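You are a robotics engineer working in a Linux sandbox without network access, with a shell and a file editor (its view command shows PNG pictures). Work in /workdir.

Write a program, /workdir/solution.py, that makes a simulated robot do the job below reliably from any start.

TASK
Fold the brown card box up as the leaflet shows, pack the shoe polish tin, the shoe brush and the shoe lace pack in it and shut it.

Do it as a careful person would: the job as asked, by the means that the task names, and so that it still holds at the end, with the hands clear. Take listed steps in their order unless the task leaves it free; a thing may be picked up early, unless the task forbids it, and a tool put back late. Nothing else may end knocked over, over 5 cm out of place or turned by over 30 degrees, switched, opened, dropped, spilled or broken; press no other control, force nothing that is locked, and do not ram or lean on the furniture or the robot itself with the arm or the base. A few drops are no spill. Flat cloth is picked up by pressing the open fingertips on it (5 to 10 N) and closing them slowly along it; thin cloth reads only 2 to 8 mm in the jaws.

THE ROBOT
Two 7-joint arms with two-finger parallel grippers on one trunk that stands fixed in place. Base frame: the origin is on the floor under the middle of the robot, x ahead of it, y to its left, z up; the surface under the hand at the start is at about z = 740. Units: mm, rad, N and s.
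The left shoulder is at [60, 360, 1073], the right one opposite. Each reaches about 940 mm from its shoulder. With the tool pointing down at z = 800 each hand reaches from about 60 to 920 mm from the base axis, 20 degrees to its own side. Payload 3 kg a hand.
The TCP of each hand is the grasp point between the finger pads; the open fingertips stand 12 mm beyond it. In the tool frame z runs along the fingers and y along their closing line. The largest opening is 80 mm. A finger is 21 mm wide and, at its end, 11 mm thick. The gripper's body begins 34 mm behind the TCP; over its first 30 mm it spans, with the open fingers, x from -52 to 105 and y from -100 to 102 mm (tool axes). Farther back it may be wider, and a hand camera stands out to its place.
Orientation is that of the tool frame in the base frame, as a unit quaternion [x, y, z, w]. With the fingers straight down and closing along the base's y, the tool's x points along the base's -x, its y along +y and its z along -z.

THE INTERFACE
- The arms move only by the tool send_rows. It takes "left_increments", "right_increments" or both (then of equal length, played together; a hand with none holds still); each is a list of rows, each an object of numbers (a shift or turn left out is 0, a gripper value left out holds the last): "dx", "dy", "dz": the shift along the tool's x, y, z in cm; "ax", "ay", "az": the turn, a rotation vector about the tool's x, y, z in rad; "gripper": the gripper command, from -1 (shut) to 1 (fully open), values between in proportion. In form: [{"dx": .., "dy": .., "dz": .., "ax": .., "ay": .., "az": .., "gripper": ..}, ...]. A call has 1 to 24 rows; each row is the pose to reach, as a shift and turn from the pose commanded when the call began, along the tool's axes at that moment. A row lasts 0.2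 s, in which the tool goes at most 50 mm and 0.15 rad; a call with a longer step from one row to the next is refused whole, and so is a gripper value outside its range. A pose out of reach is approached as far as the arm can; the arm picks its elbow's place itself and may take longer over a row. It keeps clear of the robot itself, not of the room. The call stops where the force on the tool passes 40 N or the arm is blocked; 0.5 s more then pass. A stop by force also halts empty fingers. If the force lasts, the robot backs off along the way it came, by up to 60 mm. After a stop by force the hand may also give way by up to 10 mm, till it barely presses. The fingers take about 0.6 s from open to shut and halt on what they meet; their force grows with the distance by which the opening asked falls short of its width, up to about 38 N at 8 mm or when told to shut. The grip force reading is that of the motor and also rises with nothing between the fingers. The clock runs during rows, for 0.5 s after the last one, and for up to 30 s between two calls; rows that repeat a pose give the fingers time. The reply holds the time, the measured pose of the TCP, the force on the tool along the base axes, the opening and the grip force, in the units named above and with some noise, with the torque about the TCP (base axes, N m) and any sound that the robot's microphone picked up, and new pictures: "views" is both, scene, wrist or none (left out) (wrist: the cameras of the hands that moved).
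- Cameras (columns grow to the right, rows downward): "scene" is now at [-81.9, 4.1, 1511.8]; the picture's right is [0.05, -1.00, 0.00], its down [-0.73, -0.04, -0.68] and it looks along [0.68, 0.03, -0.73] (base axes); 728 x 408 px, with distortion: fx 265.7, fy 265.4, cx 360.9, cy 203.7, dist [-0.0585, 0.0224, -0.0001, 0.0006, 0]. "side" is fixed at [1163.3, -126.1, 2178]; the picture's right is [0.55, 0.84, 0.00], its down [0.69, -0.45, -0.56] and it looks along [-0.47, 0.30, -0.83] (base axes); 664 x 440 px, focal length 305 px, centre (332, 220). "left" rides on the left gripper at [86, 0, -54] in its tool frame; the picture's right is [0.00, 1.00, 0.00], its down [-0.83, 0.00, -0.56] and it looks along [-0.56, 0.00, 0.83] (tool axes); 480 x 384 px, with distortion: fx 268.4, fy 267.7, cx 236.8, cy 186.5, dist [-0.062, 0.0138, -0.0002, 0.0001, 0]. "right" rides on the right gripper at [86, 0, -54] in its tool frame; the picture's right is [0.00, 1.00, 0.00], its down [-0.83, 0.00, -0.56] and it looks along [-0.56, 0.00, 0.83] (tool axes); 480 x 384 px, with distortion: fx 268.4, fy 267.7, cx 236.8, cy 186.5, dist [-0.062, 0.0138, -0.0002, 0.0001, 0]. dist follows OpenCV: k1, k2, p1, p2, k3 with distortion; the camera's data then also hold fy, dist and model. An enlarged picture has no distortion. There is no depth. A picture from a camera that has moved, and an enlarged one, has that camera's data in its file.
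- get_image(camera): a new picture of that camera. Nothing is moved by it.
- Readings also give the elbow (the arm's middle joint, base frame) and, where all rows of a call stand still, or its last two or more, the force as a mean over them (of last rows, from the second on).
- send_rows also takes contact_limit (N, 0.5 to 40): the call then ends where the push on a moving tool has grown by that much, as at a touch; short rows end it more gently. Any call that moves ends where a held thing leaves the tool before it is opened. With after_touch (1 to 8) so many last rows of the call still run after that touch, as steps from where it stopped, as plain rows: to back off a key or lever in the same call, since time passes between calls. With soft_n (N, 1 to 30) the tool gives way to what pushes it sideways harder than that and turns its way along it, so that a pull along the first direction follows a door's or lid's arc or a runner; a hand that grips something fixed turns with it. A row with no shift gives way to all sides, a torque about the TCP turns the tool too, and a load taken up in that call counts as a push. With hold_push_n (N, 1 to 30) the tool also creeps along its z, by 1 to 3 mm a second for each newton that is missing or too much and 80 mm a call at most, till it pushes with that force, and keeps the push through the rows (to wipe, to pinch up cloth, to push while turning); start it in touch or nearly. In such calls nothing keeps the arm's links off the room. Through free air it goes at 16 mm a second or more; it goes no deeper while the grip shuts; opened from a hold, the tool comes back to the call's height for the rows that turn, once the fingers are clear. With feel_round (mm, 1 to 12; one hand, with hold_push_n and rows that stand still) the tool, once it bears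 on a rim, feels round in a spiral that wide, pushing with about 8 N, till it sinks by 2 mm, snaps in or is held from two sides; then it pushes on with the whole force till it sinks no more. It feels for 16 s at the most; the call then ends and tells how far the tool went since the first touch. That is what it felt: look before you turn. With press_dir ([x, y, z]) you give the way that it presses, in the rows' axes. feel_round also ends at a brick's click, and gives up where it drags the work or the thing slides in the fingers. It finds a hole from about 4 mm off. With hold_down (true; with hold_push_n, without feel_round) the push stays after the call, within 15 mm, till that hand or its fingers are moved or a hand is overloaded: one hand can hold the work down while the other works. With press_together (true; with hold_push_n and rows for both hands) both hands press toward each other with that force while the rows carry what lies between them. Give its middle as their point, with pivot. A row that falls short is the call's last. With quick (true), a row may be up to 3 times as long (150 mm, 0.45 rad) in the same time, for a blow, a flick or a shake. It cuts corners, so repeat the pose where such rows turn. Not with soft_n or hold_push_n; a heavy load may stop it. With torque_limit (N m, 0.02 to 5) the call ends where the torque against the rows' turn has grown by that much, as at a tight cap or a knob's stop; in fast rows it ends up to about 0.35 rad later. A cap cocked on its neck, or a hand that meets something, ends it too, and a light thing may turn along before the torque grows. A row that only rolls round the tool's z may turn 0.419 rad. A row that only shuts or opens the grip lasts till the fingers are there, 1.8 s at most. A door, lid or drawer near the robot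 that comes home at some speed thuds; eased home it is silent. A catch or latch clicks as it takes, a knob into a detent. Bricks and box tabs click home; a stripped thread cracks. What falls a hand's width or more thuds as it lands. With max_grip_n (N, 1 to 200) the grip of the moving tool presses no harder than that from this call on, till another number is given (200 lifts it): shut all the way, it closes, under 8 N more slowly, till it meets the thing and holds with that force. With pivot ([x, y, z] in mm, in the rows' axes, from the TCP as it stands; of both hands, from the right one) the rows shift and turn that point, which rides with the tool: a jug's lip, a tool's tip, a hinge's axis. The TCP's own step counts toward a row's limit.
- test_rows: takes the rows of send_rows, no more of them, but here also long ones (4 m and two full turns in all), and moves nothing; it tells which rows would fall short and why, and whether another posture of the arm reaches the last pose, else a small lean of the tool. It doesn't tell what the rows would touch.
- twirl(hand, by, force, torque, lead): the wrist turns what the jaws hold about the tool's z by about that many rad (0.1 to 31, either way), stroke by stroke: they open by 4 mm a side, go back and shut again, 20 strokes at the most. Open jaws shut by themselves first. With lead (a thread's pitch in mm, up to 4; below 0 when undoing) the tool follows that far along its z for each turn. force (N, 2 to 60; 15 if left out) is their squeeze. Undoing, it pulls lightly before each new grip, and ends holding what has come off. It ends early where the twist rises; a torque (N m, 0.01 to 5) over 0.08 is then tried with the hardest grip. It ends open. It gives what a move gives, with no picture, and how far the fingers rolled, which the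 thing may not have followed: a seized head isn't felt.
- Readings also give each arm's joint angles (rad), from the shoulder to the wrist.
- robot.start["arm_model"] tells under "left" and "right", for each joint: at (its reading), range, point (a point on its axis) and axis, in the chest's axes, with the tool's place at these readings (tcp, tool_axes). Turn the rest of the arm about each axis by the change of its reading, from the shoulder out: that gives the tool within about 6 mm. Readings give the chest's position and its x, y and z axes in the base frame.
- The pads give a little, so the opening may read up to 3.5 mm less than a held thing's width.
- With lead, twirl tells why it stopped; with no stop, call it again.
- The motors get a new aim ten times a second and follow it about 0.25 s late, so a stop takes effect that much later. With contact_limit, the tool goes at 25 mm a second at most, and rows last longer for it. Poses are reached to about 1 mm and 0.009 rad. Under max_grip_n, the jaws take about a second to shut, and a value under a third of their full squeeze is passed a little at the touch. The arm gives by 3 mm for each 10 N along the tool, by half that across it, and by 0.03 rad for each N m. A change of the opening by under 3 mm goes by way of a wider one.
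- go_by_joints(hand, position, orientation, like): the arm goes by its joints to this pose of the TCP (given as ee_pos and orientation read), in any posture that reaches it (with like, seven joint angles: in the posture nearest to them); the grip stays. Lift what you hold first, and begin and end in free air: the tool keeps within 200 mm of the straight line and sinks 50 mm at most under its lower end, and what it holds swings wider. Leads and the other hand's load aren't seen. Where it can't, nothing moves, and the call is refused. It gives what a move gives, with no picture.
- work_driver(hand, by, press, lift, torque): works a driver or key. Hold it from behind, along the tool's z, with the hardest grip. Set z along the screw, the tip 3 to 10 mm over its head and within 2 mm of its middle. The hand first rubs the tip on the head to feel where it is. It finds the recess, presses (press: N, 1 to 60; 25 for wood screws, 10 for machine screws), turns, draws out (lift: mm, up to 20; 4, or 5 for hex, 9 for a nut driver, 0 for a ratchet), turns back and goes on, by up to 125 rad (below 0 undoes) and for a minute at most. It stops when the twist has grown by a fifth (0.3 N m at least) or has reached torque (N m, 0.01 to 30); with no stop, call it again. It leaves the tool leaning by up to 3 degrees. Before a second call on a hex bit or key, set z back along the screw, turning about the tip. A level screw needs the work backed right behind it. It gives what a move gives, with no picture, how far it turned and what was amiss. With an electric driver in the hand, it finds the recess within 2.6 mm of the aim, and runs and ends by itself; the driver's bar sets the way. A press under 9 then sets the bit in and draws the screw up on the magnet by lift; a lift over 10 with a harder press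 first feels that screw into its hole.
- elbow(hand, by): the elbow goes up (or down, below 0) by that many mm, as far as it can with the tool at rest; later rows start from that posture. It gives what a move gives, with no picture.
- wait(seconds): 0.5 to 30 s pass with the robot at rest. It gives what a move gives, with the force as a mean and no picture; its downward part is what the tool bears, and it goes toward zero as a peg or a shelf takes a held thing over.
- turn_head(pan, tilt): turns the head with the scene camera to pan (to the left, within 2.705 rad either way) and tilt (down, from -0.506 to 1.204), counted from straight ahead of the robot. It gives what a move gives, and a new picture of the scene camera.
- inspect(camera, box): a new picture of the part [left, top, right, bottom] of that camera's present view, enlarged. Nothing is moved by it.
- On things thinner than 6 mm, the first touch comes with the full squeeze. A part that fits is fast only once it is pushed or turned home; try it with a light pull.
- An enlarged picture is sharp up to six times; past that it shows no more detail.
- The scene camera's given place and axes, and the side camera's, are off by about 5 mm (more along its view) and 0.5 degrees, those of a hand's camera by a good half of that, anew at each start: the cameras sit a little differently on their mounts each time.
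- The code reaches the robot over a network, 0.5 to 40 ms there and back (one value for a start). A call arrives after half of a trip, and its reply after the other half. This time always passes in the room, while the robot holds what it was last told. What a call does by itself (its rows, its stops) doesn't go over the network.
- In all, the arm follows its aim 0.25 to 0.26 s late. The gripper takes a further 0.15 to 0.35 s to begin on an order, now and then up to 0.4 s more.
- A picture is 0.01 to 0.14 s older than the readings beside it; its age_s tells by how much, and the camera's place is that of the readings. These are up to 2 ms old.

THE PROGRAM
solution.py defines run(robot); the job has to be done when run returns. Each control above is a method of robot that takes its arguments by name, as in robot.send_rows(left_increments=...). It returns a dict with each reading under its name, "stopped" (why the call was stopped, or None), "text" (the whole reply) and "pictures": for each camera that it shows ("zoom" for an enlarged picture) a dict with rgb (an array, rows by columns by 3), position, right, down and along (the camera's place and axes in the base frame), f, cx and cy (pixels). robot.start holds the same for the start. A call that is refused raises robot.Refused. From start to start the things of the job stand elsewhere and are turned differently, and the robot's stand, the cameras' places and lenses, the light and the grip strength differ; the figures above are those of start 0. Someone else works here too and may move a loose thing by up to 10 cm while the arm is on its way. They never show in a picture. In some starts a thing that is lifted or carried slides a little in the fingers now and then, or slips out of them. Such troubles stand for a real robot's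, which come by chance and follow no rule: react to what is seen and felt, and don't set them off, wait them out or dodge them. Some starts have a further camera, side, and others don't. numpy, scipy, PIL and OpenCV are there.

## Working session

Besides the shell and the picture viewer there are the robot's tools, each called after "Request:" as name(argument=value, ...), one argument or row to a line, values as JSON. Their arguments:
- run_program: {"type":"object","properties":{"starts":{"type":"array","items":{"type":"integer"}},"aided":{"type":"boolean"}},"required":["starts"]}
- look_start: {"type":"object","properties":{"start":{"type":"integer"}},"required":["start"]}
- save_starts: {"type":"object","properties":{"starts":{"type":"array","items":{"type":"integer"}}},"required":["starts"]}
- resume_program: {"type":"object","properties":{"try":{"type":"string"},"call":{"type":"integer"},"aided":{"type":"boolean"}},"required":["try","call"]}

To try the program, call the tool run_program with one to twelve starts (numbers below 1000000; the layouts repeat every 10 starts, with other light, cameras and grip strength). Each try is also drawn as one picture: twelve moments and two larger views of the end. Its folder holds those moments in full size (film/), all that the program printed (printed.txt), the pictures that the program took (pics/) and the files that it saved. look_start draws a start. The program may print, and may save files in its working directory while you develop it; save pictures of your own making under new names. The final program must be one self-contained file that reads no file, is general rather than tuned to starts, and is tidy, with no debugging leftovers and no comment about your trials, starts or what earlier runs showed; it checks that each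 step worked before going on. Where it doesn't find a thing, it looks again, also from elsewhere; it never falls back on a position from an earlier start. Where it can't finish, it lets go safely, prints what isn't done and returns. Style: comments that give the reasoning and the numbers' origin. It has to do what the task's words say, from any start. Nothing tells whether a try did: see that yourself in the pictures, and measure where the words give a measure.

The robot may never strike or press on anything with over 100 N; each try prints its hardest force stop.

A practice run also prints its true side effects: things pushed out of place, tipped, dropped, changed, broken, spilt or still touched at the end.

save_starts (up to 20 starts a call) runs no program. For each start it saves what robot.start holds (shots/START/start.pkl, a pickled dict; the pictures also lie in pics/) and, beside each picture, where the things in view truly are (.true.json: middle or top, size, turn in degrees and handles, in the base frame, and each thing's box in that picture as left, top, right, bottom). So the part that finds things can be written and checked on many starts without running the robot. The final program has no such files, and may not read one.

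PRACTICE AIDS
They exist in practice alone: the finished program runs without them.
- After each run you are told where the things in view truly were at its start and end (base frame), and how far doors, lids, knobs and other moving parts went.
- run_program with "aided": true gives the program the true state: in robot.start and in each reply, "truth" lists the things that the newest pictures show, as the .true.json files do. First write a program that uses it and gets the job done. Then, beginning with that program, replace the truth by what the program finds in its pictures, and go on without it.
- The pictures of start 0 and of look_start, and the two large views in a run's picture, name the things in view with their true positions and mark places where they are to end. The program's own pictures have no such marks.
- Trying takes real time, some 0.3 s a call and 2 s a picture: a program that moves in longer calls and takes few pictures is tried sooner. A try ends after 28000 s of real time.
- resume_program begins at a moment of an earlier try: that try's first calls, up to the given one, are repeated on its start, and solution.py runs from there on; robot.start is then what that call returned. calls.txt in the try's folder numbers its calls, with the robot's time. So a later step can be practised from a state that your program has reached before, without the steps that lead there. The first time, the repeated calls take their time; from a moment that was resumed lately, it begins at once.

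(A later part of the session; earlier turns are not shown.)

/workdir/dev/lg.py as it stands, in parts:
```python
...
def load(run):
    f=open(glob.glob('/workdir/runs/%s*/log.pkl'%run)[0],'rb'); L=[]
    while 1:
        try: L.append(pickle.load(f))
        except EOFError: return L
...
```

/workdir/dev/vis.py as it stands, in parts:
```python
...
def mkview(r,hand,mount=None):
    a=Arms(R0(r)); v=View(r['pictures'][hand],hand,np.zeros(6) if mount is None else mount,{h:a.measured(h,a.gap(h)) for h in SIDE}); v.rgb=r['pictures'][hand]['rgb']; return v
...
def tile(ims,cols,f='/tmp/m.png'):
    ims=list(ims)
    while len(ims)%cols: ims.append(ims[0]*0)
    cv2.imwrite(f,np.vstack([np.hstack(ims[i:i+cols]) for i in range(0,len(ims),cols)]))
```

```bash
cd /workdir; python3 dev/lg.py 046_start3 91 122 RbE,RfE,bW,fW,RoW,RWt,RiW; echo; python3 dev/lg.py 046_start4 91 148 RbE,RfE,LbE,LfE,bW,fW,RoW,RWt,RiW,LoW,LWt,LiW | cut -c1-190
```

```text
91 look:3 L-51,124,170 g0 R-48,-125,169 g0 | box593,-4 y2 RbE=77 RfE=92 RoW=0 RWt=-0 RiW=0
92 raise_side:11 L-71,54,87 g36 R55,-160,77 g80 | box593,-4 y2 RbE=77 RfE=92 fW=72 RoW=0 RWt=-0 RiW=0
93 raise_side:13 L-57,52,35 g36 R54,-90,77 g80 | box593,-4 y2 RbE=77 RfE=92 fW=72 RoW=0 RWt=-0
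94 raise_side:14 L-57,52,35 g2 | box593,-4 y2 RbE=77 RfE=92 fW=76 RoW=0 RWt=-0
95 raise_side:16 L-55,52,36 g2 R41,-91,82 g80 | box593,-4 y2 RbE=77 RfE=92 fW=80 RoW=0 RWt=-0
96 raise_side:17 R-25,-210,59 g0 | box593,-4 y2 bW=82 fW=80 RoW=0 RWt=-0 RiW=0
97 raise_side:24 R-24,-210,12 g0 | box593,-4 y2 bW=82 fW=80 RoW=0 RWt=-0 RiW=0
98 raise_side:26 L-55,56,39 g2 | box593,-4 y1 t8 bW=82 fW=80 RoW=0 RWt=-0 RiW=0
99 raise_side:27 R-21,-172,13 g0 | box593,-4 y1 t8 RbE=77 RfE=92 fW=80 RoW=5 RWt=2 RiW=2
100 raise_side:28 L-55,52,36 F-0,0,2 g2 R-21,-173,16 g0 | box593,-4 y1 RbE=77 RfE=92 bW=81 fW=80 RoW=14 RWt=8 RiW=8
101 raise_side:30 R-22,-87,23 g0 | box593,-4 y1 RbE=89 RfE=92 fW=80 RoW=89 RWt=1 RiW=1
102 raise_side:32 L-51,52,36 g2 | box593,-4 y2 RbE=89 RfE=92 fW=86 RoW=90 RWt=1 RiW=1
103 raise_side:33 | box593,-4 y2 RbE=89 RfE=92 fW=86 RoW=89 RWt=1 RiW=1
104 raise_side:35 R-21,-191,45 g0 | box593,-4 y1 RfE=92 bW=77 fW=86 RoW=45 RWt=0 RiW=1
105 roll_in:6 R-5,-210,54 g34 | box593,-4 y1 RfE=92 bW=77 fW=86 RoW=45 RWt=0 RiW=1
106 roll_in:8 R-7,-109,77 g34 | box593,-4 y1 RbE=87 RfE=92 fW=86 RoW=84 RWt=9 RiW=5
107 roll_in:10 R-8,-73,61 F1,-2,1 g34 | box593,-4 y2 RbE=95 RfE=101 fW=86 RoW=91 RWt=48 RiW=13
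108 roll_in:12 R-9,-67,50 g34 | box593,-4 y2 RbE=98 RfE=101 bW=75 fW=86 RoW=91 RWt=66 RiW=20
109 roll_in:14 R-7,-66,26 g34 | box593,-5 y1 RbE=89 RfE=92 bW=76 fW=86 RoW=88 RWt=62 RiW=77
110 roll_in:15 R-7,-69,26 g34 | box593,-5 y1 RbE=89 RfE=92 bW=76 fW=86 RoW=88 RWt=62 RiW=79
111 roll_in:16 R-7,-70,26 g23 | box593,-4 y1 RbE=94 RfE=92 bW=76 fW=86 RoW=90 RWt=58 RiW=92
112 roll_in:18 R-7,-73,13 F1,2,2 g22 | box593,-5 y1 RbE=90 RfE=92 bW=76 fW=86 RoW=90 RWt=54 RiW=108
113 roll_in:19 R-7,-76,13 F0,4,-1 g23 | box593,-6 y1 RbE=89 RfE=90 bW=76 fW=86 RoW=90 RWt=54 RiW=112
114 roll_in:20 R-7,-78,13 F1,-2,-0 g7 | box593,-4 y1 RbE=90 RfE=90 bW=76 fW=87 RoW=90 RWt=56 RiW=122
115 roll_in:21 R-7,-77,10 F-4,-15,26 g10 | box594,0 y2 RbE=90 RfE=90 bW=77 fW=86 RoW=90 RWt=55 RiW=119
116 roll_in:26 R-7,-76,9 F-3,-14,25 g10 | box594,0 y2 RbE=91 RfE=90 bW=78 fW=86 RoW=90 RWt=57 RiW=118
117 roll_in:26 R-6,-77,9 F-4,-14,26 g9 | box594,1 y2 RbE=91 RfE=90 bW=79 fW=86 RoW=90 RWt=60 RiW=116
118 roll_in:26 R-7,-77,8 F-1,-14,27 g8 | box595,1 y2 RbE=91 RfE=90 bW=80 fW=86 RoW=90 RWt=63 RiW=114
119 roll_in:26 R-7,-78,8 F0,-13,26 g8 | box595,2 y2 RbE=91 RfE=90 bW=80 fW=86 RoW=90 RWt=66 RiW=112
120 roll_in:26 R-7,-78,6 F1,-14,28 g8 | box595,2 y3 RbE=91 RfE=90 bW=81 fW=86 RoW=90 RWt=74 RiW=105
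121 roll_in:26 R-7,-78,6 F-1,-14,26 g8 | box595,3 y3 RbE=91 RfE=90 bW=81 fW=86 RoW=90 RWt=73 RiW=105
122 roll_in:26 R-7,-78,6 F1,-12,30 g8 | box595,3 y3 RbE=91 RfE=91 bW=82 fW=86 RoW=90 RWt=73 RiW=106

91 look:3 L-53,123,170 g0 R-46,-126,171 g0 | box595,0 y-1 RbE=83 RfE=87 LbE=79 LfE=91 RoW=-0 RWt=-0 RiW=0 LoW=0 LWt=-0
92 raise_side:11 L-70,52,88 g36 R56,-159,78 g80 | box595,0 y-1 RbE=83 RfE=87 LbE=79 LfE=91 fW=72 RoW=-0 RWt=-0 RiW=0 LoW=0 LWt=-0
93 raise_side:13 L-57,52,34 g36 R57,-90,76 g80 | box595,0 y-1 RbE=83 RfE=87 LbE=79 LfE=91 fW=72 RoW=-0 RWt=-0 LoW=0 LWt=-0
94 raise_side:14 L-57,51,34 g2 | box595,0 y-1 RbE=83 RfE=87 LbE=79 LfE=91 fW=76 RoW=0 RWt=-0 LoW=0 LWt=-0
95 raise_side:16 L-55,52,35 g2 R42,-89,81 g80 | box595,0 y-1 RbE=83 RfE=87 LbE=79 LfE=91 fW=80 RoW=0 RWt=-0 LoW=0 LWt=-0
96 raise_side:17 R-22,-210,60 g0 | box595,0 y-1 LbE=79 LfE=91 bW=82 fW=80 RoW=0 RWt=-0 RiW=0 LoW=0 LWt=-0 LiW=0
97 raise_side:24 R-22,-210,13 g0 | box595,0 y-1 LbE=79 LfE=91 bW=82 fW=80 RoW=0 RWt=-0 RiW=0 LoW=0 LWt=-0 LiW=0
98 raise_side:26 L-55,55,39 g2 | box596,1 y-1 t8 LbE=79 LfE=91 bW=82 fW=80 RoW=0 RWt=-0 RiW=0 LoW=7 LWt=1 LiW=0
99 raise_side:27 R-23,-174,13 g0 | box596,1 y-1 t8 RbE=83 RfE=87 LbE=79 LfE=91 fW=80 RoW=5 RWt=2 RiW=2 LoW=7 LWt=1 LiW=0
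100 raise_side:28 L-55,51,36 F-0,2,0 g2 R-22,-174,15 g0 | box595,1 y-1 RbE=83 RfE=87 LbE=79 LfE=91 bW=82 fW=80 RoW=14 RWt=8 RiW=8 LoW=1 LWt=1
101 raise_side:30 R-22,-88,24 g0 | box595,1 y-1 RbE=89 RfE=89 LbE=79 LfE=91 fW=80 RoW=88 RWt=-0 RiW=1 LoW=1 LWt=1
102 raise_side:32 L-51,51,36 g2 | box595,0 y-1 RbE=89 RfE=89 LbE=79 LfE=91 fW=86 RoW=89 RWt=-0 RiW=1 LoW=1 LWt=1
103 raise_side:33 | box595,0 y-1 RbE=89 RfE=89 LbE=79 LfE=91 fW=86 RoW=89 RWt=-0 RiW=1 LoW=1 LWt=1
104 raise_side:35 R-21,-191,45 g0 | box595,0 y-1 RfE=87 LbE=79 LfE=91 bW=80 fW=86 RoW=46 RWt=-0 RiW=1 LoW=1 LWt=1 LiW=0
105 roll_in:6 R-6,-212,54 g34 | box595,0 y-1 LbE=79 LfE=91 bW=80 fW=86 RoW=46 RWt=-0 RiW=1 LoW=1 LWt=1 LiW=0
106 roll_in:8 R-8,-108,77 g34 | box595,0 y-1 RbE=88 RfE=89 LbE=79 LfE=91 fW=86 RoW=84 RWt=11 RiW=5 LoW=1 LWt=1
107 roll_in:10 R-7,-73,61 F-0,-2,0 g34 | box595,0 y-1 RbE=92 RfE=96 LbE=79 LfE=91 fW=86 RoW=91 RWt=49 RiW=12 LoW=1 LWt=1
108 roll_in:12 R-7,-68,49 g34 | box595,0 y-1 RbE=93 RfE=92 LbE=79 LfE=91 bW=80 fW=86 RoW=91 RWt=70 RiW=18 LoW=1
109 roll_in:14 R-6,-66,26 g34 | box595,-1 y-1 RbE=92 RfE=89 LbE=79 LfE=91 bW=80 fW=86 RoW=89 RWt=78 RiW=60 LoW=1
110 roll_in:15 R-7,-69,26 F-0,2,0 g34 | box595,-1 y-1 RbE=89 RfE=89 LbE=79 LfE=91 bW=80 fW=86 RoW=88 RWt=78 RiW=62 LoW=1
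111 roll_in:16 R-6,-71,25 F1,-3,0 g21 | box594,0 y-1 RbE=94 RfE=90 LbE=79 LfE=91 bW=80 fW=86 RoW=90 RWt=76 RiW=77 LoW=1
112 roll_in:18 R-7,-73,13 g22 | box595,-1 y-1 RbE=89 RfE=89 LbE=79 LfE=91 bW=81 fW=86 RoW=89 RWt=76 RiW=86 LoW=1 LWt=1
113 roll_in:19 R-7,-77,13 F1,2,0 g22 | box595,-1 y-1 RbE=89 RfE=89 LbE=79 LfE=91 bW=81 fW=86 RoW=89 RWt=76 RiW=91 LoW=1 LWt=1
114 roll_in:20 R-7,-79,13 g6 | box595,0 y-1 RbE=90 RfE=89 LbE=79 LfE=91 bW=81 fW=86 RoW=90 RWt=72 RiW=108 LoW=1 LWt=1
115 roll_in:21 R-6,-78,7 F-1,-13,21 g7 | box596,4 y0 RbE=90 RfE=90 LbE=79 LfE=91 bW=82 fW=86 RoW=90 RWt=77 RiW=103 LoW=1 LWt=1
116 roll_in:26 R-5,-79,7 F-1,-14,24 g7 | box596,5 y0 RbE=90 RfE=90 LbE=79 LfE=91 bW=83 fW=86 RoW=90 RWt=88 RiW=93 LoW=1 LWt=1 click
117 roll_in:27 R-5,-78,7 F-5,-15,28 g40 | box596,5 y0 RbE=91 RfE=91 LbE=79 LfE=91 bW=83 fW=86 RoW=91 RWt=88 RiW=91 LoW=1 LWt=1
118 roll_in:28 R-75,-180,89 g40 | box595,0 y-1 RfE=89 LbE=79 LfE=91 bW=83 fW=86 RWt=88 LoW=1 LWt=1 LiW=0
119 look:3 R-45,-124,170 g0 | box595,0 y-1 RfE=89 LbE=79 LfE=91 bW=83 fW=86 LoW=1 LWt=1 LiW=0
120 raise_side:19 L-52,51,36 g30 | box595,0 y-1 RfE=89 LbE=79 LfE=91 bW=83 fW=86 LoW=1 LWt=1 LiW=0
121 raise_side:20 L-69,197,76 g19 R-67,-132,90 g36 | box595,0 y-1 RbE=89 RfE=89 LfE=91 fW=86 RoW=89 RWt=88 RiW=91 LoW=1 LWt=1 LiW=0
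122 raise_side:20 L-22,210,59 g0 R-54,-52,90 g36 | box595,0 y-1 RbE=89 RfE=89 fW=86 RoW=89 RWt=88 RiW=91 LoW=1 LWt=1 LiW=0
123 raise_side:22 R-51,-51,36 g36 | box595,0 y-1 RbE=89 RfE=89 bW=83 fW=86 RoW=89 RWt=88 RiW=91 LoW=1 LWt=1 LiW=0
124 raise_side:23 R-51,-51,36 g2 | box595,0 y-1 RbE=89 RfE=89 bW=83 fW=86 RoW=89 RWt=88 RiW=91 LoW=1 LWt=1 LiW=0
125 raise_side:24 L-22,211,13 g0 | box595,-1 y-1 RbE=89 RfE=89 bW=83 fW=86 RoW=89 RWt=88 RiW=91 LoW=1 LWt=1 LiW=0
126 raise_side:26 R-51,-56,39 g2 | box595,-1 y-1 t8 RbE=89 RfE=89 bW=83 fW=86 RoW=89 RWt=88 RiW=91 LoW=1 LWt=1 LiW=0
127 raise_side:27 L-23,174,13 g0 | box595,-2 y-1 t8 RbE=89 RfE=89 LbE=79 LfE=91 fW=86 RoW=89 RWt=88 RiW=91 LoW=5 LWt=2 LiW=2
128 raise_side:28 L-23,173,16 g0 R-51,-51,36 g2 | box596,-1 y-1 RbE=89 RfE=89 LbE=79 LfE=91 fW=86 RoW=89 RWt=88 RiW=91 LoW=14 LWt=8 LiW=8
129 raise_side:30 L-23,88,24 g0 | box596,-2 y-1 RbE=89 RfE=89 LbE=89 LfE=91 fW=86 RoW=89 RWt=88 RiW=91 LoW=88 LWt=1 LiW=1
130 raise_side:32 R-51,-50,36 g2 | box596,-2 y-1 RbE=89 RfE=89 LbE=89 LfE=91 fW=86 RoW=89 RWt=88 RiW=91 LoW=88 LWt=1 LiW=1
131 raise_side:33 | box596,-2 y-1 RbE=89 RfE=89 LbE=89 LfE=91 fW=86 RoW=89 RWt=88 RiW=91 LoW=88 LWt=1 LiW=1
132 raise_side:35 L-24,190,45 g0 | box596,-1 y-1 RbE=89 RfE=89 LfE=91 bW=83 fW=86 RoW=89 RWt=88 RiW=91 LoW=45 LWt=0 LiW=1
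133 roll_in:6 L-8,211,54 g34 | box596,-1 y-1 RbE=89 RfE=89 bW=83 fW=86 RoW=89 RWt=88 RiW=91 LoW=45 LWt=0 LiW=1
134 roll_in:8 L-8,109,77 g34 | box596,-1 y-1 RfE=89 LbE=88 LfE=91 fW=86 RoW=89 RWt=88 RiW=91 LoW=83 LWt=10 LiW=4
135 roll_in:10 L-8,75,61 g34 | box596,-2 y-1 RfE=89 LbE=91 LfE=92 fW=86 RoW=89 RWt=88 RiW=91 LoW=91 LWt=48 LiW=12
136 roll_in:12 L-8,70,49 g34 | box596,-2 y-1 RfE=89 LbE=91 LfE=92 fW=86 RoW=89 RWt=88 RiW=91 LoW=91 LWt=76 LiW=10
137 roll_in:14 L-8,68,27 g34 | box596,-1 y-1 RbE=89 RfE=89 LbE=90 LfE=91 fW=86 RoW=89 RWt=88 RiW=91 LoW=90 LWt=91 LiW=47
138 roll_in:15 L-8,70,27 g34 | box596,-1 y-1 RbE=89 RfE=89 LbE=90 LfE=91 fW=86 RoW=89 RWt=88 RiW=91 LoW=90 LWt=91 LiW=49
139 roll_in:16 L-8,70,27 g23 | box596,-1 y-1 RbE=89 RfE=89 LbE=90 LfE=91 fW=86 RoW=89 RWt=88 RiW=91 LoW=90 LWt=90 LiW=58
140 roll_in:18 L-8,74,13 F0,-0,3 g22 | box596,-1 y-1 RbE=89 RfE=89 LbE=89 LfE=89 fW=86 RoW=89 RWt=88 RiW=91 LoW=89 LWt=92 LiW=71
141 roll_in:19 L-8,77,13 F-2,-3,-0 g23 | box596,0 y-1 RbE=89 RfE=89 LbE=89 LfE=89 fW=86 RoW=89 RWt=88 RiW=91 LoW=89 LWt=91 LiW=76
142 roll_in:20 L-7,79,14 F-1,-1,3 g6 | box595,-1 y-1 RbE=89 RfE=89 LbE=89 LfE=89 fW=86 RoW=89 RWt=88 RiW=91 LoW=90 LWt=73 LiW=107
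143 roll_in:21 L-6,78,7 F-5,14,24 g7 | box596,-4 y-1 RbE=89 RfE=89 LbE=90 LfE=90 fW=86 RoW=89 RWt=88 RiW=91 LoW=90 LWt=90 LiW=90 click
144 roll_in:27 L-7,77,7 F-6,11,23 g40 | box596,-4 y-2 RbE=89 RfE=89 LbE=90 LfE=91 fW=86 RoW=89 RWt=88 RiW=91 LoW=91 LWt=91 LiW=88
145 roll_in:28 L-74,181,90 g40 | box595,-1 y-1 RbE=89 RfE=89 LfE=89 bW=84 fW=86 RoW=89 RWt=88 RiW=91 LWt=91
146 leave_front:2 R-51,-51,36 g30 | box595,-1 y-1 RbE=89 RfE=89 LfE=89 bW=84 fW=86 RoW=89 RWt=88 RiW=91 LWt=91
147 leave_front:3 R-67,-188,81 g30 | box595,-1 y-1 RbE=89 RfE=89 LfE=89 RoW=89 RWt=88 RiW=91 LoW=89 LWt=91 LiW=88
148 look:3 L-46,126,170 g0 R-45,-123,170 g0 | box595,-1 y-1 RfE=89 LfE=89 RoW=89 RWt=88 RiW=91 LoW=89 LWt=91 LiW=88
```

```bash
cd /workdir; python3 dev/lg.py 046_start3 123 131 RbE,RfE,bW,fW,RoW,RWt,RiW; for s in 1 2; do echo start $s; python3 dev/lg.py 046_start$s 60 175 RbE,LbE,bW,RoW,RWt,RiW,LWt,LiW | grep -E "raise_side:(17|35)|roll_in:(12|15|2[0-7])|fold_ears:(23|26)" | cut -c1-150; done
```

```text
123 roll_in:26 R-7,-78,6 F5,-9,24 g8 | box595,3 y3 RbE=91 RfE=91 bW=82 fW=86 RoW=90 RWt=73 RiW=106
124 roll_in:26 R-7,-78,6 F4,-8,24 g8 | box595,3 y3 RbE=91 RfE=91 bW=82 fW=86 RoW=90 RWt=73 RiW=106
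125 roll_in:26 R-7,-78,6 F2,-11,26 g8 | box595,3 y3 RbE=91 RfE=91 bW=82 fW=86 RoW=90 RWt=73 RiW=106
126 roll_in:26 R-7,-78,6 F-1,-12,30 g8 | box595,3 y3 RbE=91 RfE=91 bW=82 fW=86 RoW=90 RWt=73 RiW=106
127 roll_in:26 R-7,-78,6 F4,-10,24 g8 | box595,3 y3 RbE=91 RfE=91 bW=82 fW=86 RoW=90 RWt=73 RiW=106
128 roll_in:27 R-7,-77,6 F4,-9,27 g40 | box595,3 y3 RbE=91 RfE=91 bW=82 fW=86 RoW=91 RWt=73 RiW=106
129 roll_in:28 R-75,-180,90 g40 | box593,-4 y1 RfE=89 bW=82 fW=86 RWt=41 RiW=69
130 look:3 R-43,-124,171 g0 | box593,-4 y1 RfE=89 bW=82 fW=86
131 raise_side:19 L-51,51,36 g30 | box593,-4 y1 RfE=89 bW=82 fW=82
start 1
62 fold_ears:23 R22,-56,15 g0 | box589,-21 y1 RbE=149 LbE=-1 bW=70 RoW=0 RWt=-0 LWt=-0 LiW=0
64 fold_ears:26 R5,-112,17 g0 | box589,-21 y1 RbE=83 LbE=-1 RoW=0 RWt=-0 RiW=-0 LWt=-0 LiW=0
82 fold_ears:23 L22,56,15 g0 | box590,-21 y1 LbE=148 bW=69 RoW=0 RWt=-0 RiW=0 LWt=-0
84 fold_ears:26 L5,111,17 g0 | box590,-21 y1 RbE=83 LbE=83 RoW=-0 RWt=-0 RiW=0 LWt=-0 LiW=0
95 raise_side:17 R-21,-210,60 g0 | box589,-22 y1 LbE=83 bW=82 RoW=0 RWt=-0 RiW=0 LWt=-0 LiW=0
103 raise_side:35 R-20,-191,45 g0 | box590,-21 y1 LbE=83 bW=80 RoW=45 RWt=-0 RiW=1 LWt=0 LiW=0
107 roll_in:12 R-7,-68,50 g34 | box590,-21 y2 RbE=93 LbE=83 bW=79 RoW=90 RWt=69 RiW=18
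109 roll_in:15 R-7,-69,26 g34 | box590,-21 y1 RbE=89 LbE=83 bW=80 RoW=88 RWt=75 RiW=66
113 roll_in:20 R-7,-79,12 g6 | box590,-21 y1 RbE=90 LbE=83 bW=80 RoW=90 RWt=72 RiW=108 LWt=0
114 roll_in:21 R-7,-78,7 F-4,-14,24 g6 | box591,-17 y2 RbE=90 LbE=83 bW=81 RoW=90 RWt=76 RiW=104 LWt=0
115 roll_in:26 R-6,-79,6 F-4,-14,27 g7 | box591,-16 y2 RbE=91 LbE=83 bW=82 RoW=90 RWt=85 RiW=95 LWt=0
116 roll_in:26 R-6,-78,7 F-3,-12,26 g7 | box591,-16 y2 RbE=91 LbE=83 bW=83 RoW=90 RWt=89 RiW=91 LWt=0 click
117 roll_in:27 R-3,-76,8 F-0,0,2 g40 | box590,-21 y1 RbE=89 LbE=83 bW=83 RoW=89 RWt=88 RiW=91 LWt=0
132 raise_side:35 L-24,190,45 g0 | box591,-22 y1 RbE=89 bW=83 RoW=89 RWt=88 RiW=91 LWt=-0 LiW=1
136 roll_in:12 L-8,70,49 g34 | box591,-22 y1 LbE=90 RoW=89 RWt=88 RiW=91 LWt=76 LiW=11
138 roll_in:15 L-7,70,26 g34 | box591,-21 y2 RbE=89 LbE=90 RoW=89 RWt=88 RiW=91 LWt=92 LiW=49
142 roll_in:20 L-6,79,13 F-0,-1,2 g6 | box591,-21 y2 RbE=89 LbE=89 RoW=89 RWt=88 RiW=91 LWt=73 LiW=107
143 roll_in:21 L-7,79,7 F-2,14,24 g7 | box592,-25 y1 RbE=89 LbE=90 RoW=89 RWt=88 RiW=91 LWt=90 LiW=90 click
144 roll_in:27 L-7,77,7 F-2,11,22 g40 | box592,-25 y1 RbE=89 LbE=91 RoW=89 RWt=88 RiW=91 LWt=91 LiW=88
start 2
63 fold_ears:23 R13,-56,16 F-2,2,1 g0 | box594,-7 y1 RbE=136 LbE=-1 bW=71 RoW=0 RWt=-0 LWt=-0 LiW=0
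65 fold_ears:26 R-5,-112,17 g0 | box594,-7 y1 RbE=77 LbE=-1 RoW=0 RWt=-0 RiW=0 LWt=-0 LiW=0
83 fold_ears:23 L16,55,15 g0 | box598,-7 y0 RbE=77 LbE=142 bW=70 RoW=0 RWt=-0 RiW=0 LWt=-0
85 fold_ears:26 L-1,111,18 g0 | box598,-7 y0 RbE=77 LbE=80 RoW=-0 RWt=-0 RiW=0 LWt=-0 LiW=0
96 raise_side:17 R-24,-210,61 g0 | box597,-6 y0 LbE=80 bW=82 RoW=0 RWt=-0 RiW=0 LWt=-0 LiW=0
104 raise_side:35 R-24,-192,45 g0 | box597,-5 y0 LbE=80 bW=77 RoW=44 RWt=1 RiW=1 LWt=0 LiW=0
108 roll_in:12 R-8,-71,49 g34 | box597,-4 y0 RbE=98 LbE=80 bW=75 RoW=91 RWt=69 RiW=19
110 roll_in:15 R-6,-72,26 g34 | box597,-5 y-1 RbE=89 LbE=80 bW=76 RoW=88 RWt=63 RiW=82
114 roll_in:20 R-6,-79,12 F1,3,0 g6 | box596,-7 y-1 RbE=90 LbE=80 bW=76 RoW=90 RWt=57 RiW=122 LWt=0
115 roll_in:21 R-6,-77,10 F-8,-12,29 g8 | box598,-3 y0 RbE=91 LbE=80 bW=77 RoW=90 RWt=56 RiW=119 LWt=0
116 roll_in:26 R-6,-78,9 F-2,-11,26 g8 | box598,-2 y0 RbE=90 LbE=80 bW=78 RoW=90 RWt=59 RiW=119 LWt=0
117 roll_in:26 R-5,-78,8 F-2,-12,25 g7 | box598,-2 y0 RbE=90 LbE=80 bW=79 RoW=90 RWt=62 RiW=117 LWt=0
118 roll_in:26 R-5,-79,8 F-2,-11,26 g6 | box598,-1 y0 RbE=90 LbE=80 bW=80 RoW=90 RWt=65 RiW=115 LWt=0
119 roll_in:26 R-5,-79,8 F-1,-10,27 g6 | box598,-1 y0 RbE=90 LbE=80 bW=80 RoW=90 RWt=68 RiW=112 LWt=0
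120 roll_in:26 R-5,-78,7 F-1,-9,27 g6 | box598,-1 y0 RbE=90 LbE=80 bW=81 RoW=90 RWt=73 RiW=107 LWt=0
121 roll_in:26 R-5,-78,7 F-1,-9,28 g6 | box598,-1 y0 RbE=90 LbE=80 bW=82 RoW=90 RWt=81 RiW=99 LWt=0
122 roll_in:26 R-5,-78,6 F-1,-8,27 g6 | box598,-1 y0 RbE=90 LbE=80 bW=82 RoW=90 RWt=84 RiW=96 LWt=0
123 roll_in:26 R-5,-79,6 F-2,-9,28 g6 | box598,0 y0 RbE=90 LbE=80 bW=83 RoW=90 RWt=89 RiW=92 LWt=0 click
124 roll_in:27 R-5,-79,8 F-0,-0,2 g40 | box598,-3 y0 RbE=90 LbE=80 bW=83 RoW=90 RWt=87 RiW=92 LWt=0
139 raise_side:35 L-24,189,46 g0 | box597,-5 y-1 RbE=89 bW=83 RoW=89 RWt=87 RiW=92 LWt=1 LiW=1
143 roll_in:12 L-8,68,49 g34 | box598,-5 y-1 LbE=90 RoW=89 RWt=87 RiW=92 LWt=75 LiW=12
145 roll_in:15 L-6,70,26 g34 | box597,-5 y0 RbE=89 LbE=90 RoW=89 RWt=87 RiW=92 LWt=92 LiW=48
149 roll_in:20 L-6,78,13 g6 | box597,-5 y0 RbE=89 LbE=90 RoW=89 RWt=87 RiW=92 LWt=74 LiW=107
150 roll_in:21 L-7,78,7 F-3,15,22 g6 | box599,-9 y-1 RbE=89 LbE=90 RoW=89 RWt=87 RiW=92 LWt=89 LiW=92 click
151 roll_in:27 L-7,75,7 F-2,10,20 g40 | box599,-9 y-1 RbE=89 LbE=91 RoW=89 RWt=87 RiW=92 LWt=91 LiW=88
```

```bash
cd /workdir; grep -h spot runs/046_start[124]/dev.txt | cut -c1-150; cat dev/vis.py | head -50
```

```text
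[148] spot lace pack r [ 735.  -319.6   92. ] [ 135.8 -301.7] true ([733.0, -318.0, 749.0], -86.0)
[151] spot lace pack r [ 732.1 -314.3   94. ] [ 133.1 -296.3] true ([733.0, -318.0, 749.0], -86.0)
[160] spot lace pack r [593.7 -52.3   1. ] [  1.3 -30.9] true ([589.0, -52.0, 751.0], -179.0)
[160] spot brush r None None true ([623.0, -273.0, 751.0], -96.0)
[161] spot brush r [ 623.4 -273.    86. ] [  25.4 -252.3] true ([623.0, -273.0, 751.0], -96.0)
[164] spot brush r [ 623.5 -269.9   83. ] [  25.7 -249.2] true ([623.0, -273.0, 751.0], -96.0)
[173] spot brush r None None true ([591.0, 11.0, 753.0], -178.0)
[174] spot brush r [596.  15.   3.] [ 5.3 36.3] true ([591.0, 11.0, 753.0], -178.0)
[174] spot tin r None None true ([625.0, 293.0, 749.0], -71.0)
[174] spot tin l [625. 294.   0.] [ 41.4 314.5] true ([625.0, 293.0, 749.0], -71.0)
[155] spot lace pack r [ 733.1 -314.1  102. ] [ 139.1 -307. ] true ([732.0, -312.0, 749.0], -77.0)
[158] spot lace pack r [ 731.  -308.5  103. ] [ 136.9 -301.4] true ([732.0, -312.0, 749.0], -77.0)
[167] spot lace pack r [598.1 -37.2 179. ] [  1.1 -31.6] true ([593.0, -36.0, 751.0], 180.0)
[167] spot brush r None None true ([610.0, -318.0, 751.0], -91.0)
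[168] spot brush r [ 609.1 -318.1   91. ] [  15.2 -312.4] true ([610.0, -318.0, 751.0], -91.0)
[171] spot brush r [ 609.9 -314.8   88. ] [  15.9 -309. ] true ([610.0, -318.0, 751.0], -91.0)
[180] spot brush r None None true ([597.0, 27.0, 753.0], 180.0)
[181] spot brush r [601.6  30.    2. ] [ 3.8 35.7] true ([597.0, 27.0, 753.0], 180.0)
[181] spot tin r None None true ([667.0, 319.0, 749.0], -68.0)
[181] spot tin l [667. 319.   0.] [ 66.1 325.4] true ([667.0, 319.0, 749.0], -68.0)
[148] spot lace pack r [ 726.5 -290.1   90. ] [ 135.5 -286.6] true ([725.0, -288.0, 749.0], -90.0)
[151] spot lace pack r [ 724.8 -285.    91. ] [ 133.7 -281.4] true ([725.0, -288.0, 749.0], -90.0)
[160] spot lace pack r [596.1 -32.4 178. ] [  0.8 -31.1] true ([592.0, -32.0, 751.0], 179.0)
[160] spot brush r None None true ([627.0, -278.0, 751.0], -88.0)
[161] spot brush r [ 626.9 -278.    94. ] [  35.7 -276.1] true ([627.0, -278.0, 751.0], -88.0)
[164] spot brush r [ 627.2 -275.9   92. ] [  35.9 -273.9] true ([627.0, -278.0, 751.0], -88.0)
[169] spot brush r [ 585.7 -223.5   38. ] [  -6.5 -222.2] true ([586.0, -229.0, 753.0], -143.0)
[172] spot brush r [ 586.3 -222.1   37. ] [  -5.8 -220.9] true ([586.0, -229.0, 753.0], -143.0)
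[180] spot brush r None None true ([595.0, 29.0, 755.0], 179.0)
[181] spot brush r [602.   41.5 179. ] [ 5.5 43. ] true ([595.0, 29.0, 755.0], 179.0)
[181] spot tin r None None true ([640.0, 306.0, 749.0], -111.0)
[181] spot tin l [641. 306.   0.] [ 40.2 308.1] true ([640.0, 306.0, 749.0], -111.0)
"""offline helpers for the vision code"""
import glob,numpy as np,cv2,pickle,json,time
np.set_printoptions(precision=1,suppress=True,linewidth=200)
exec(''.join(open(f).read() for f in sorted(glob.glob('/workdir/dev/v1/[a-x]_*.py'))),globals())
class R0:
    def __init__(s,r): s.start=r
def mkview(r,hand,mount=None):
    a=Arms(R0(r)); v=View(r['pictures'][hand],hand,np.zeros(6) if mount is None else mount,{h:a.measured(h,a.gap(h)) for h in SIDE}); v.rgb=r['pictures'][hand]['rgb']; return v
def overlay(v,box,k=2):
    im=cv2.resize(v.rgb[:,:,::-1],None,fx=k,fy=k,interpolation=cv2.INTER_CUBIC)
    m=cv2.resize(v.free,None,fx=k,fy=k)<0.5; im[m]=im[m]*0.6+np.array([60,0,0])*.4
    e=edges(v,box)
    if len(e.panel):
        off,good=matched(v,e,2.5)
        for p,o,g,f in zip(e.pixel,e.outline,good,off):
            c=((0,255,0) if o else (255,255,0)) if g and abs(f)<1.5 else (0,0,255)
            cv2.circle(im,tuple(int(round(x)) for x in (p+.5)*k-.5),1,c,-1)
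    return im
def tile(ims,cols,f='/tmp/m.png'):
    ims=list(ims)
    while len(ims)%cols: ims.append(ims[0]*0)
    cv2.imwrite(f,np.vstack([np.hstack(ims[i:i+cols]) for i in range(0,len(ims),cols)]))
```

```bash
cd /workdir; cat > /tmp/t.py <<'E'
import sys; sys.path.insert(0,'/workdir/dev')
from vis import *
ims=[]
for run,ns in (('046_start1',(173,174)),('046_start2',(180,181)),('046_start4',(180,181))):
    for n in ns:
        r=pickle.load(open(f'runs/{run}/rep_{n}.pkl','rb')); v=mkview(r,'right')
        ims.append(v.rgb[:,:,::-1].copy())
tile([ims[0],ims[2],ims[4],ims[1],ims[3],ims[5]],3)
E
python3 /tmp/t.py
```

```text
(no output)
```

View /tmp/m.png

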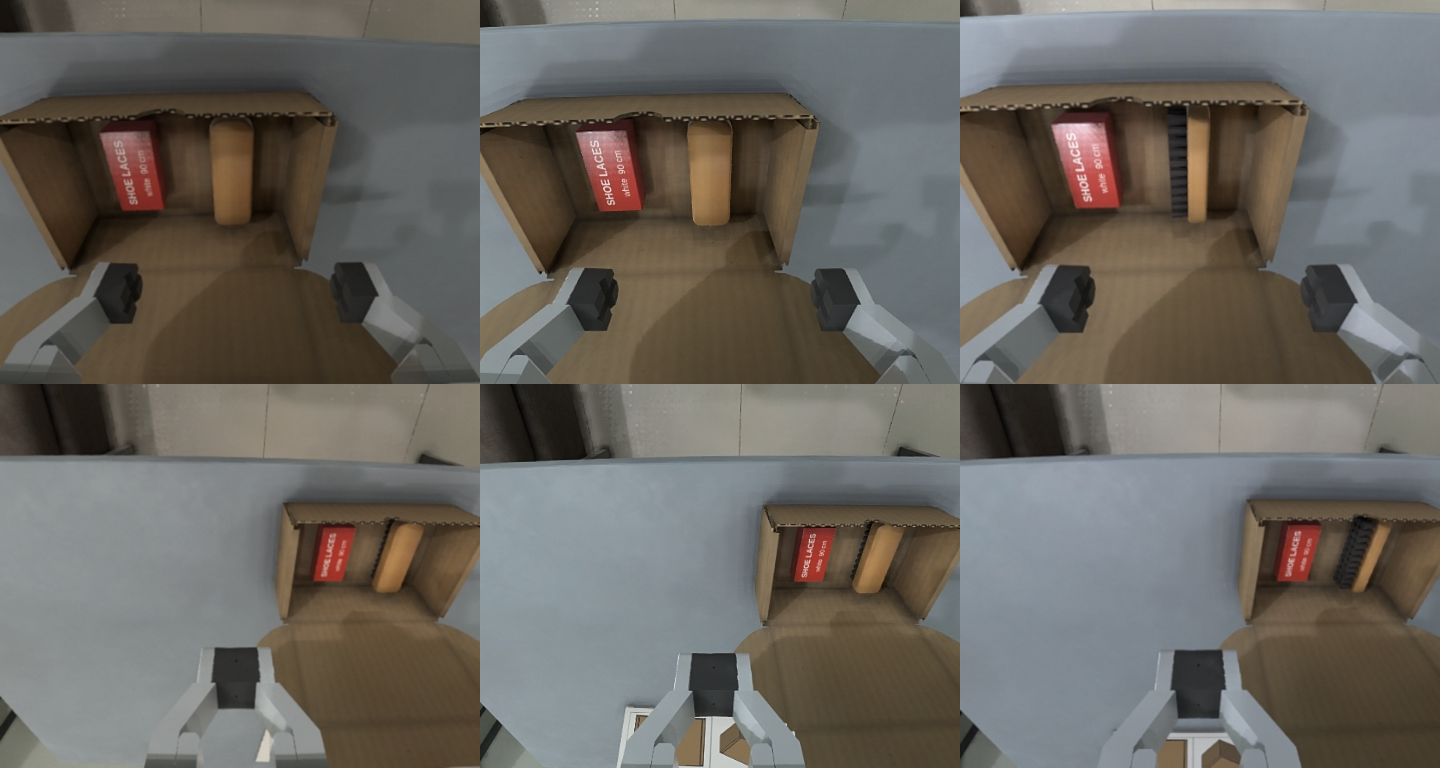

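```bash
cd /workdir; cat > /tmp/t.py <<'E'
import sys; sys.path.insert(0,'/workdir/dev')
from vis import *
ims=[];ims2=[]
for run,n in (('046_start1',173),('046_start2',181),('046_start4',180)):
        r=pickle.load(open(f'runs/{run}/rep_{n}.pkl','rb')); v=mkview(r,'right')
        c=lambda x,lo,hi: cv2.applyColorMap(np.uint8(np.clip((x-lo)/(hi-lo),0,1)*255),cv2.COLORMAP_JET)[60:280]
        ims.append(c(v.warmth,0.3,1.0)); ims2.append(c(v.light,-1.2,0.3))
tile(ims+ims2,3)
E
python3 /tmp/t.py
```

```text
(no output)
```

View /tmp/m.png

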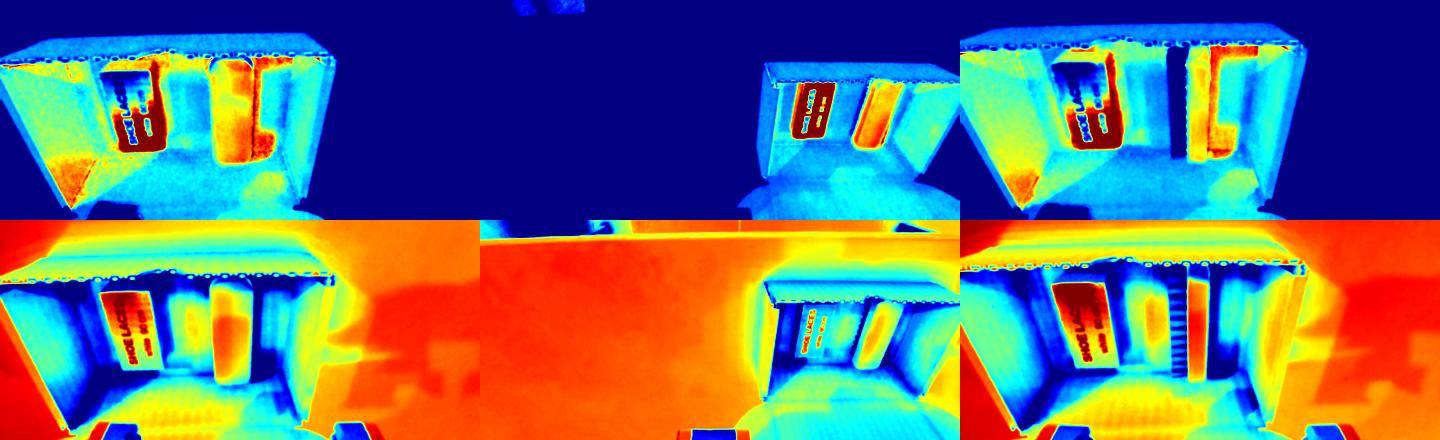

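```bash
cd /workdir; cat > /tmp/t.py <<'E'
import sys; sys.path.insert(0,'/workdir/dev')
from vis import *
ims=[];ims2=[]
for run,n in (('046_start1',173),('046_start1',174),('046_start4',180),('046_start2',180),('046_start2',181),('046_start4',181)):
        r=pickle.load(open(f'runs/{run}/rep_{n}.pkl','rb')); v=mkview(r,'right')
        c=lambda x,lo,hi: cv2.applyColorMap(np.uint8(np.clip((x-lo)/(hi-lo),0,1)*255),cv2.COLORMAP_JET)[60:280]
        ims.append(c(v.warmth+0.27*v.light,0.2,0.8))
tile(ims,3)
E
python3 /tmp/t.py
```

```text
(no output)
```

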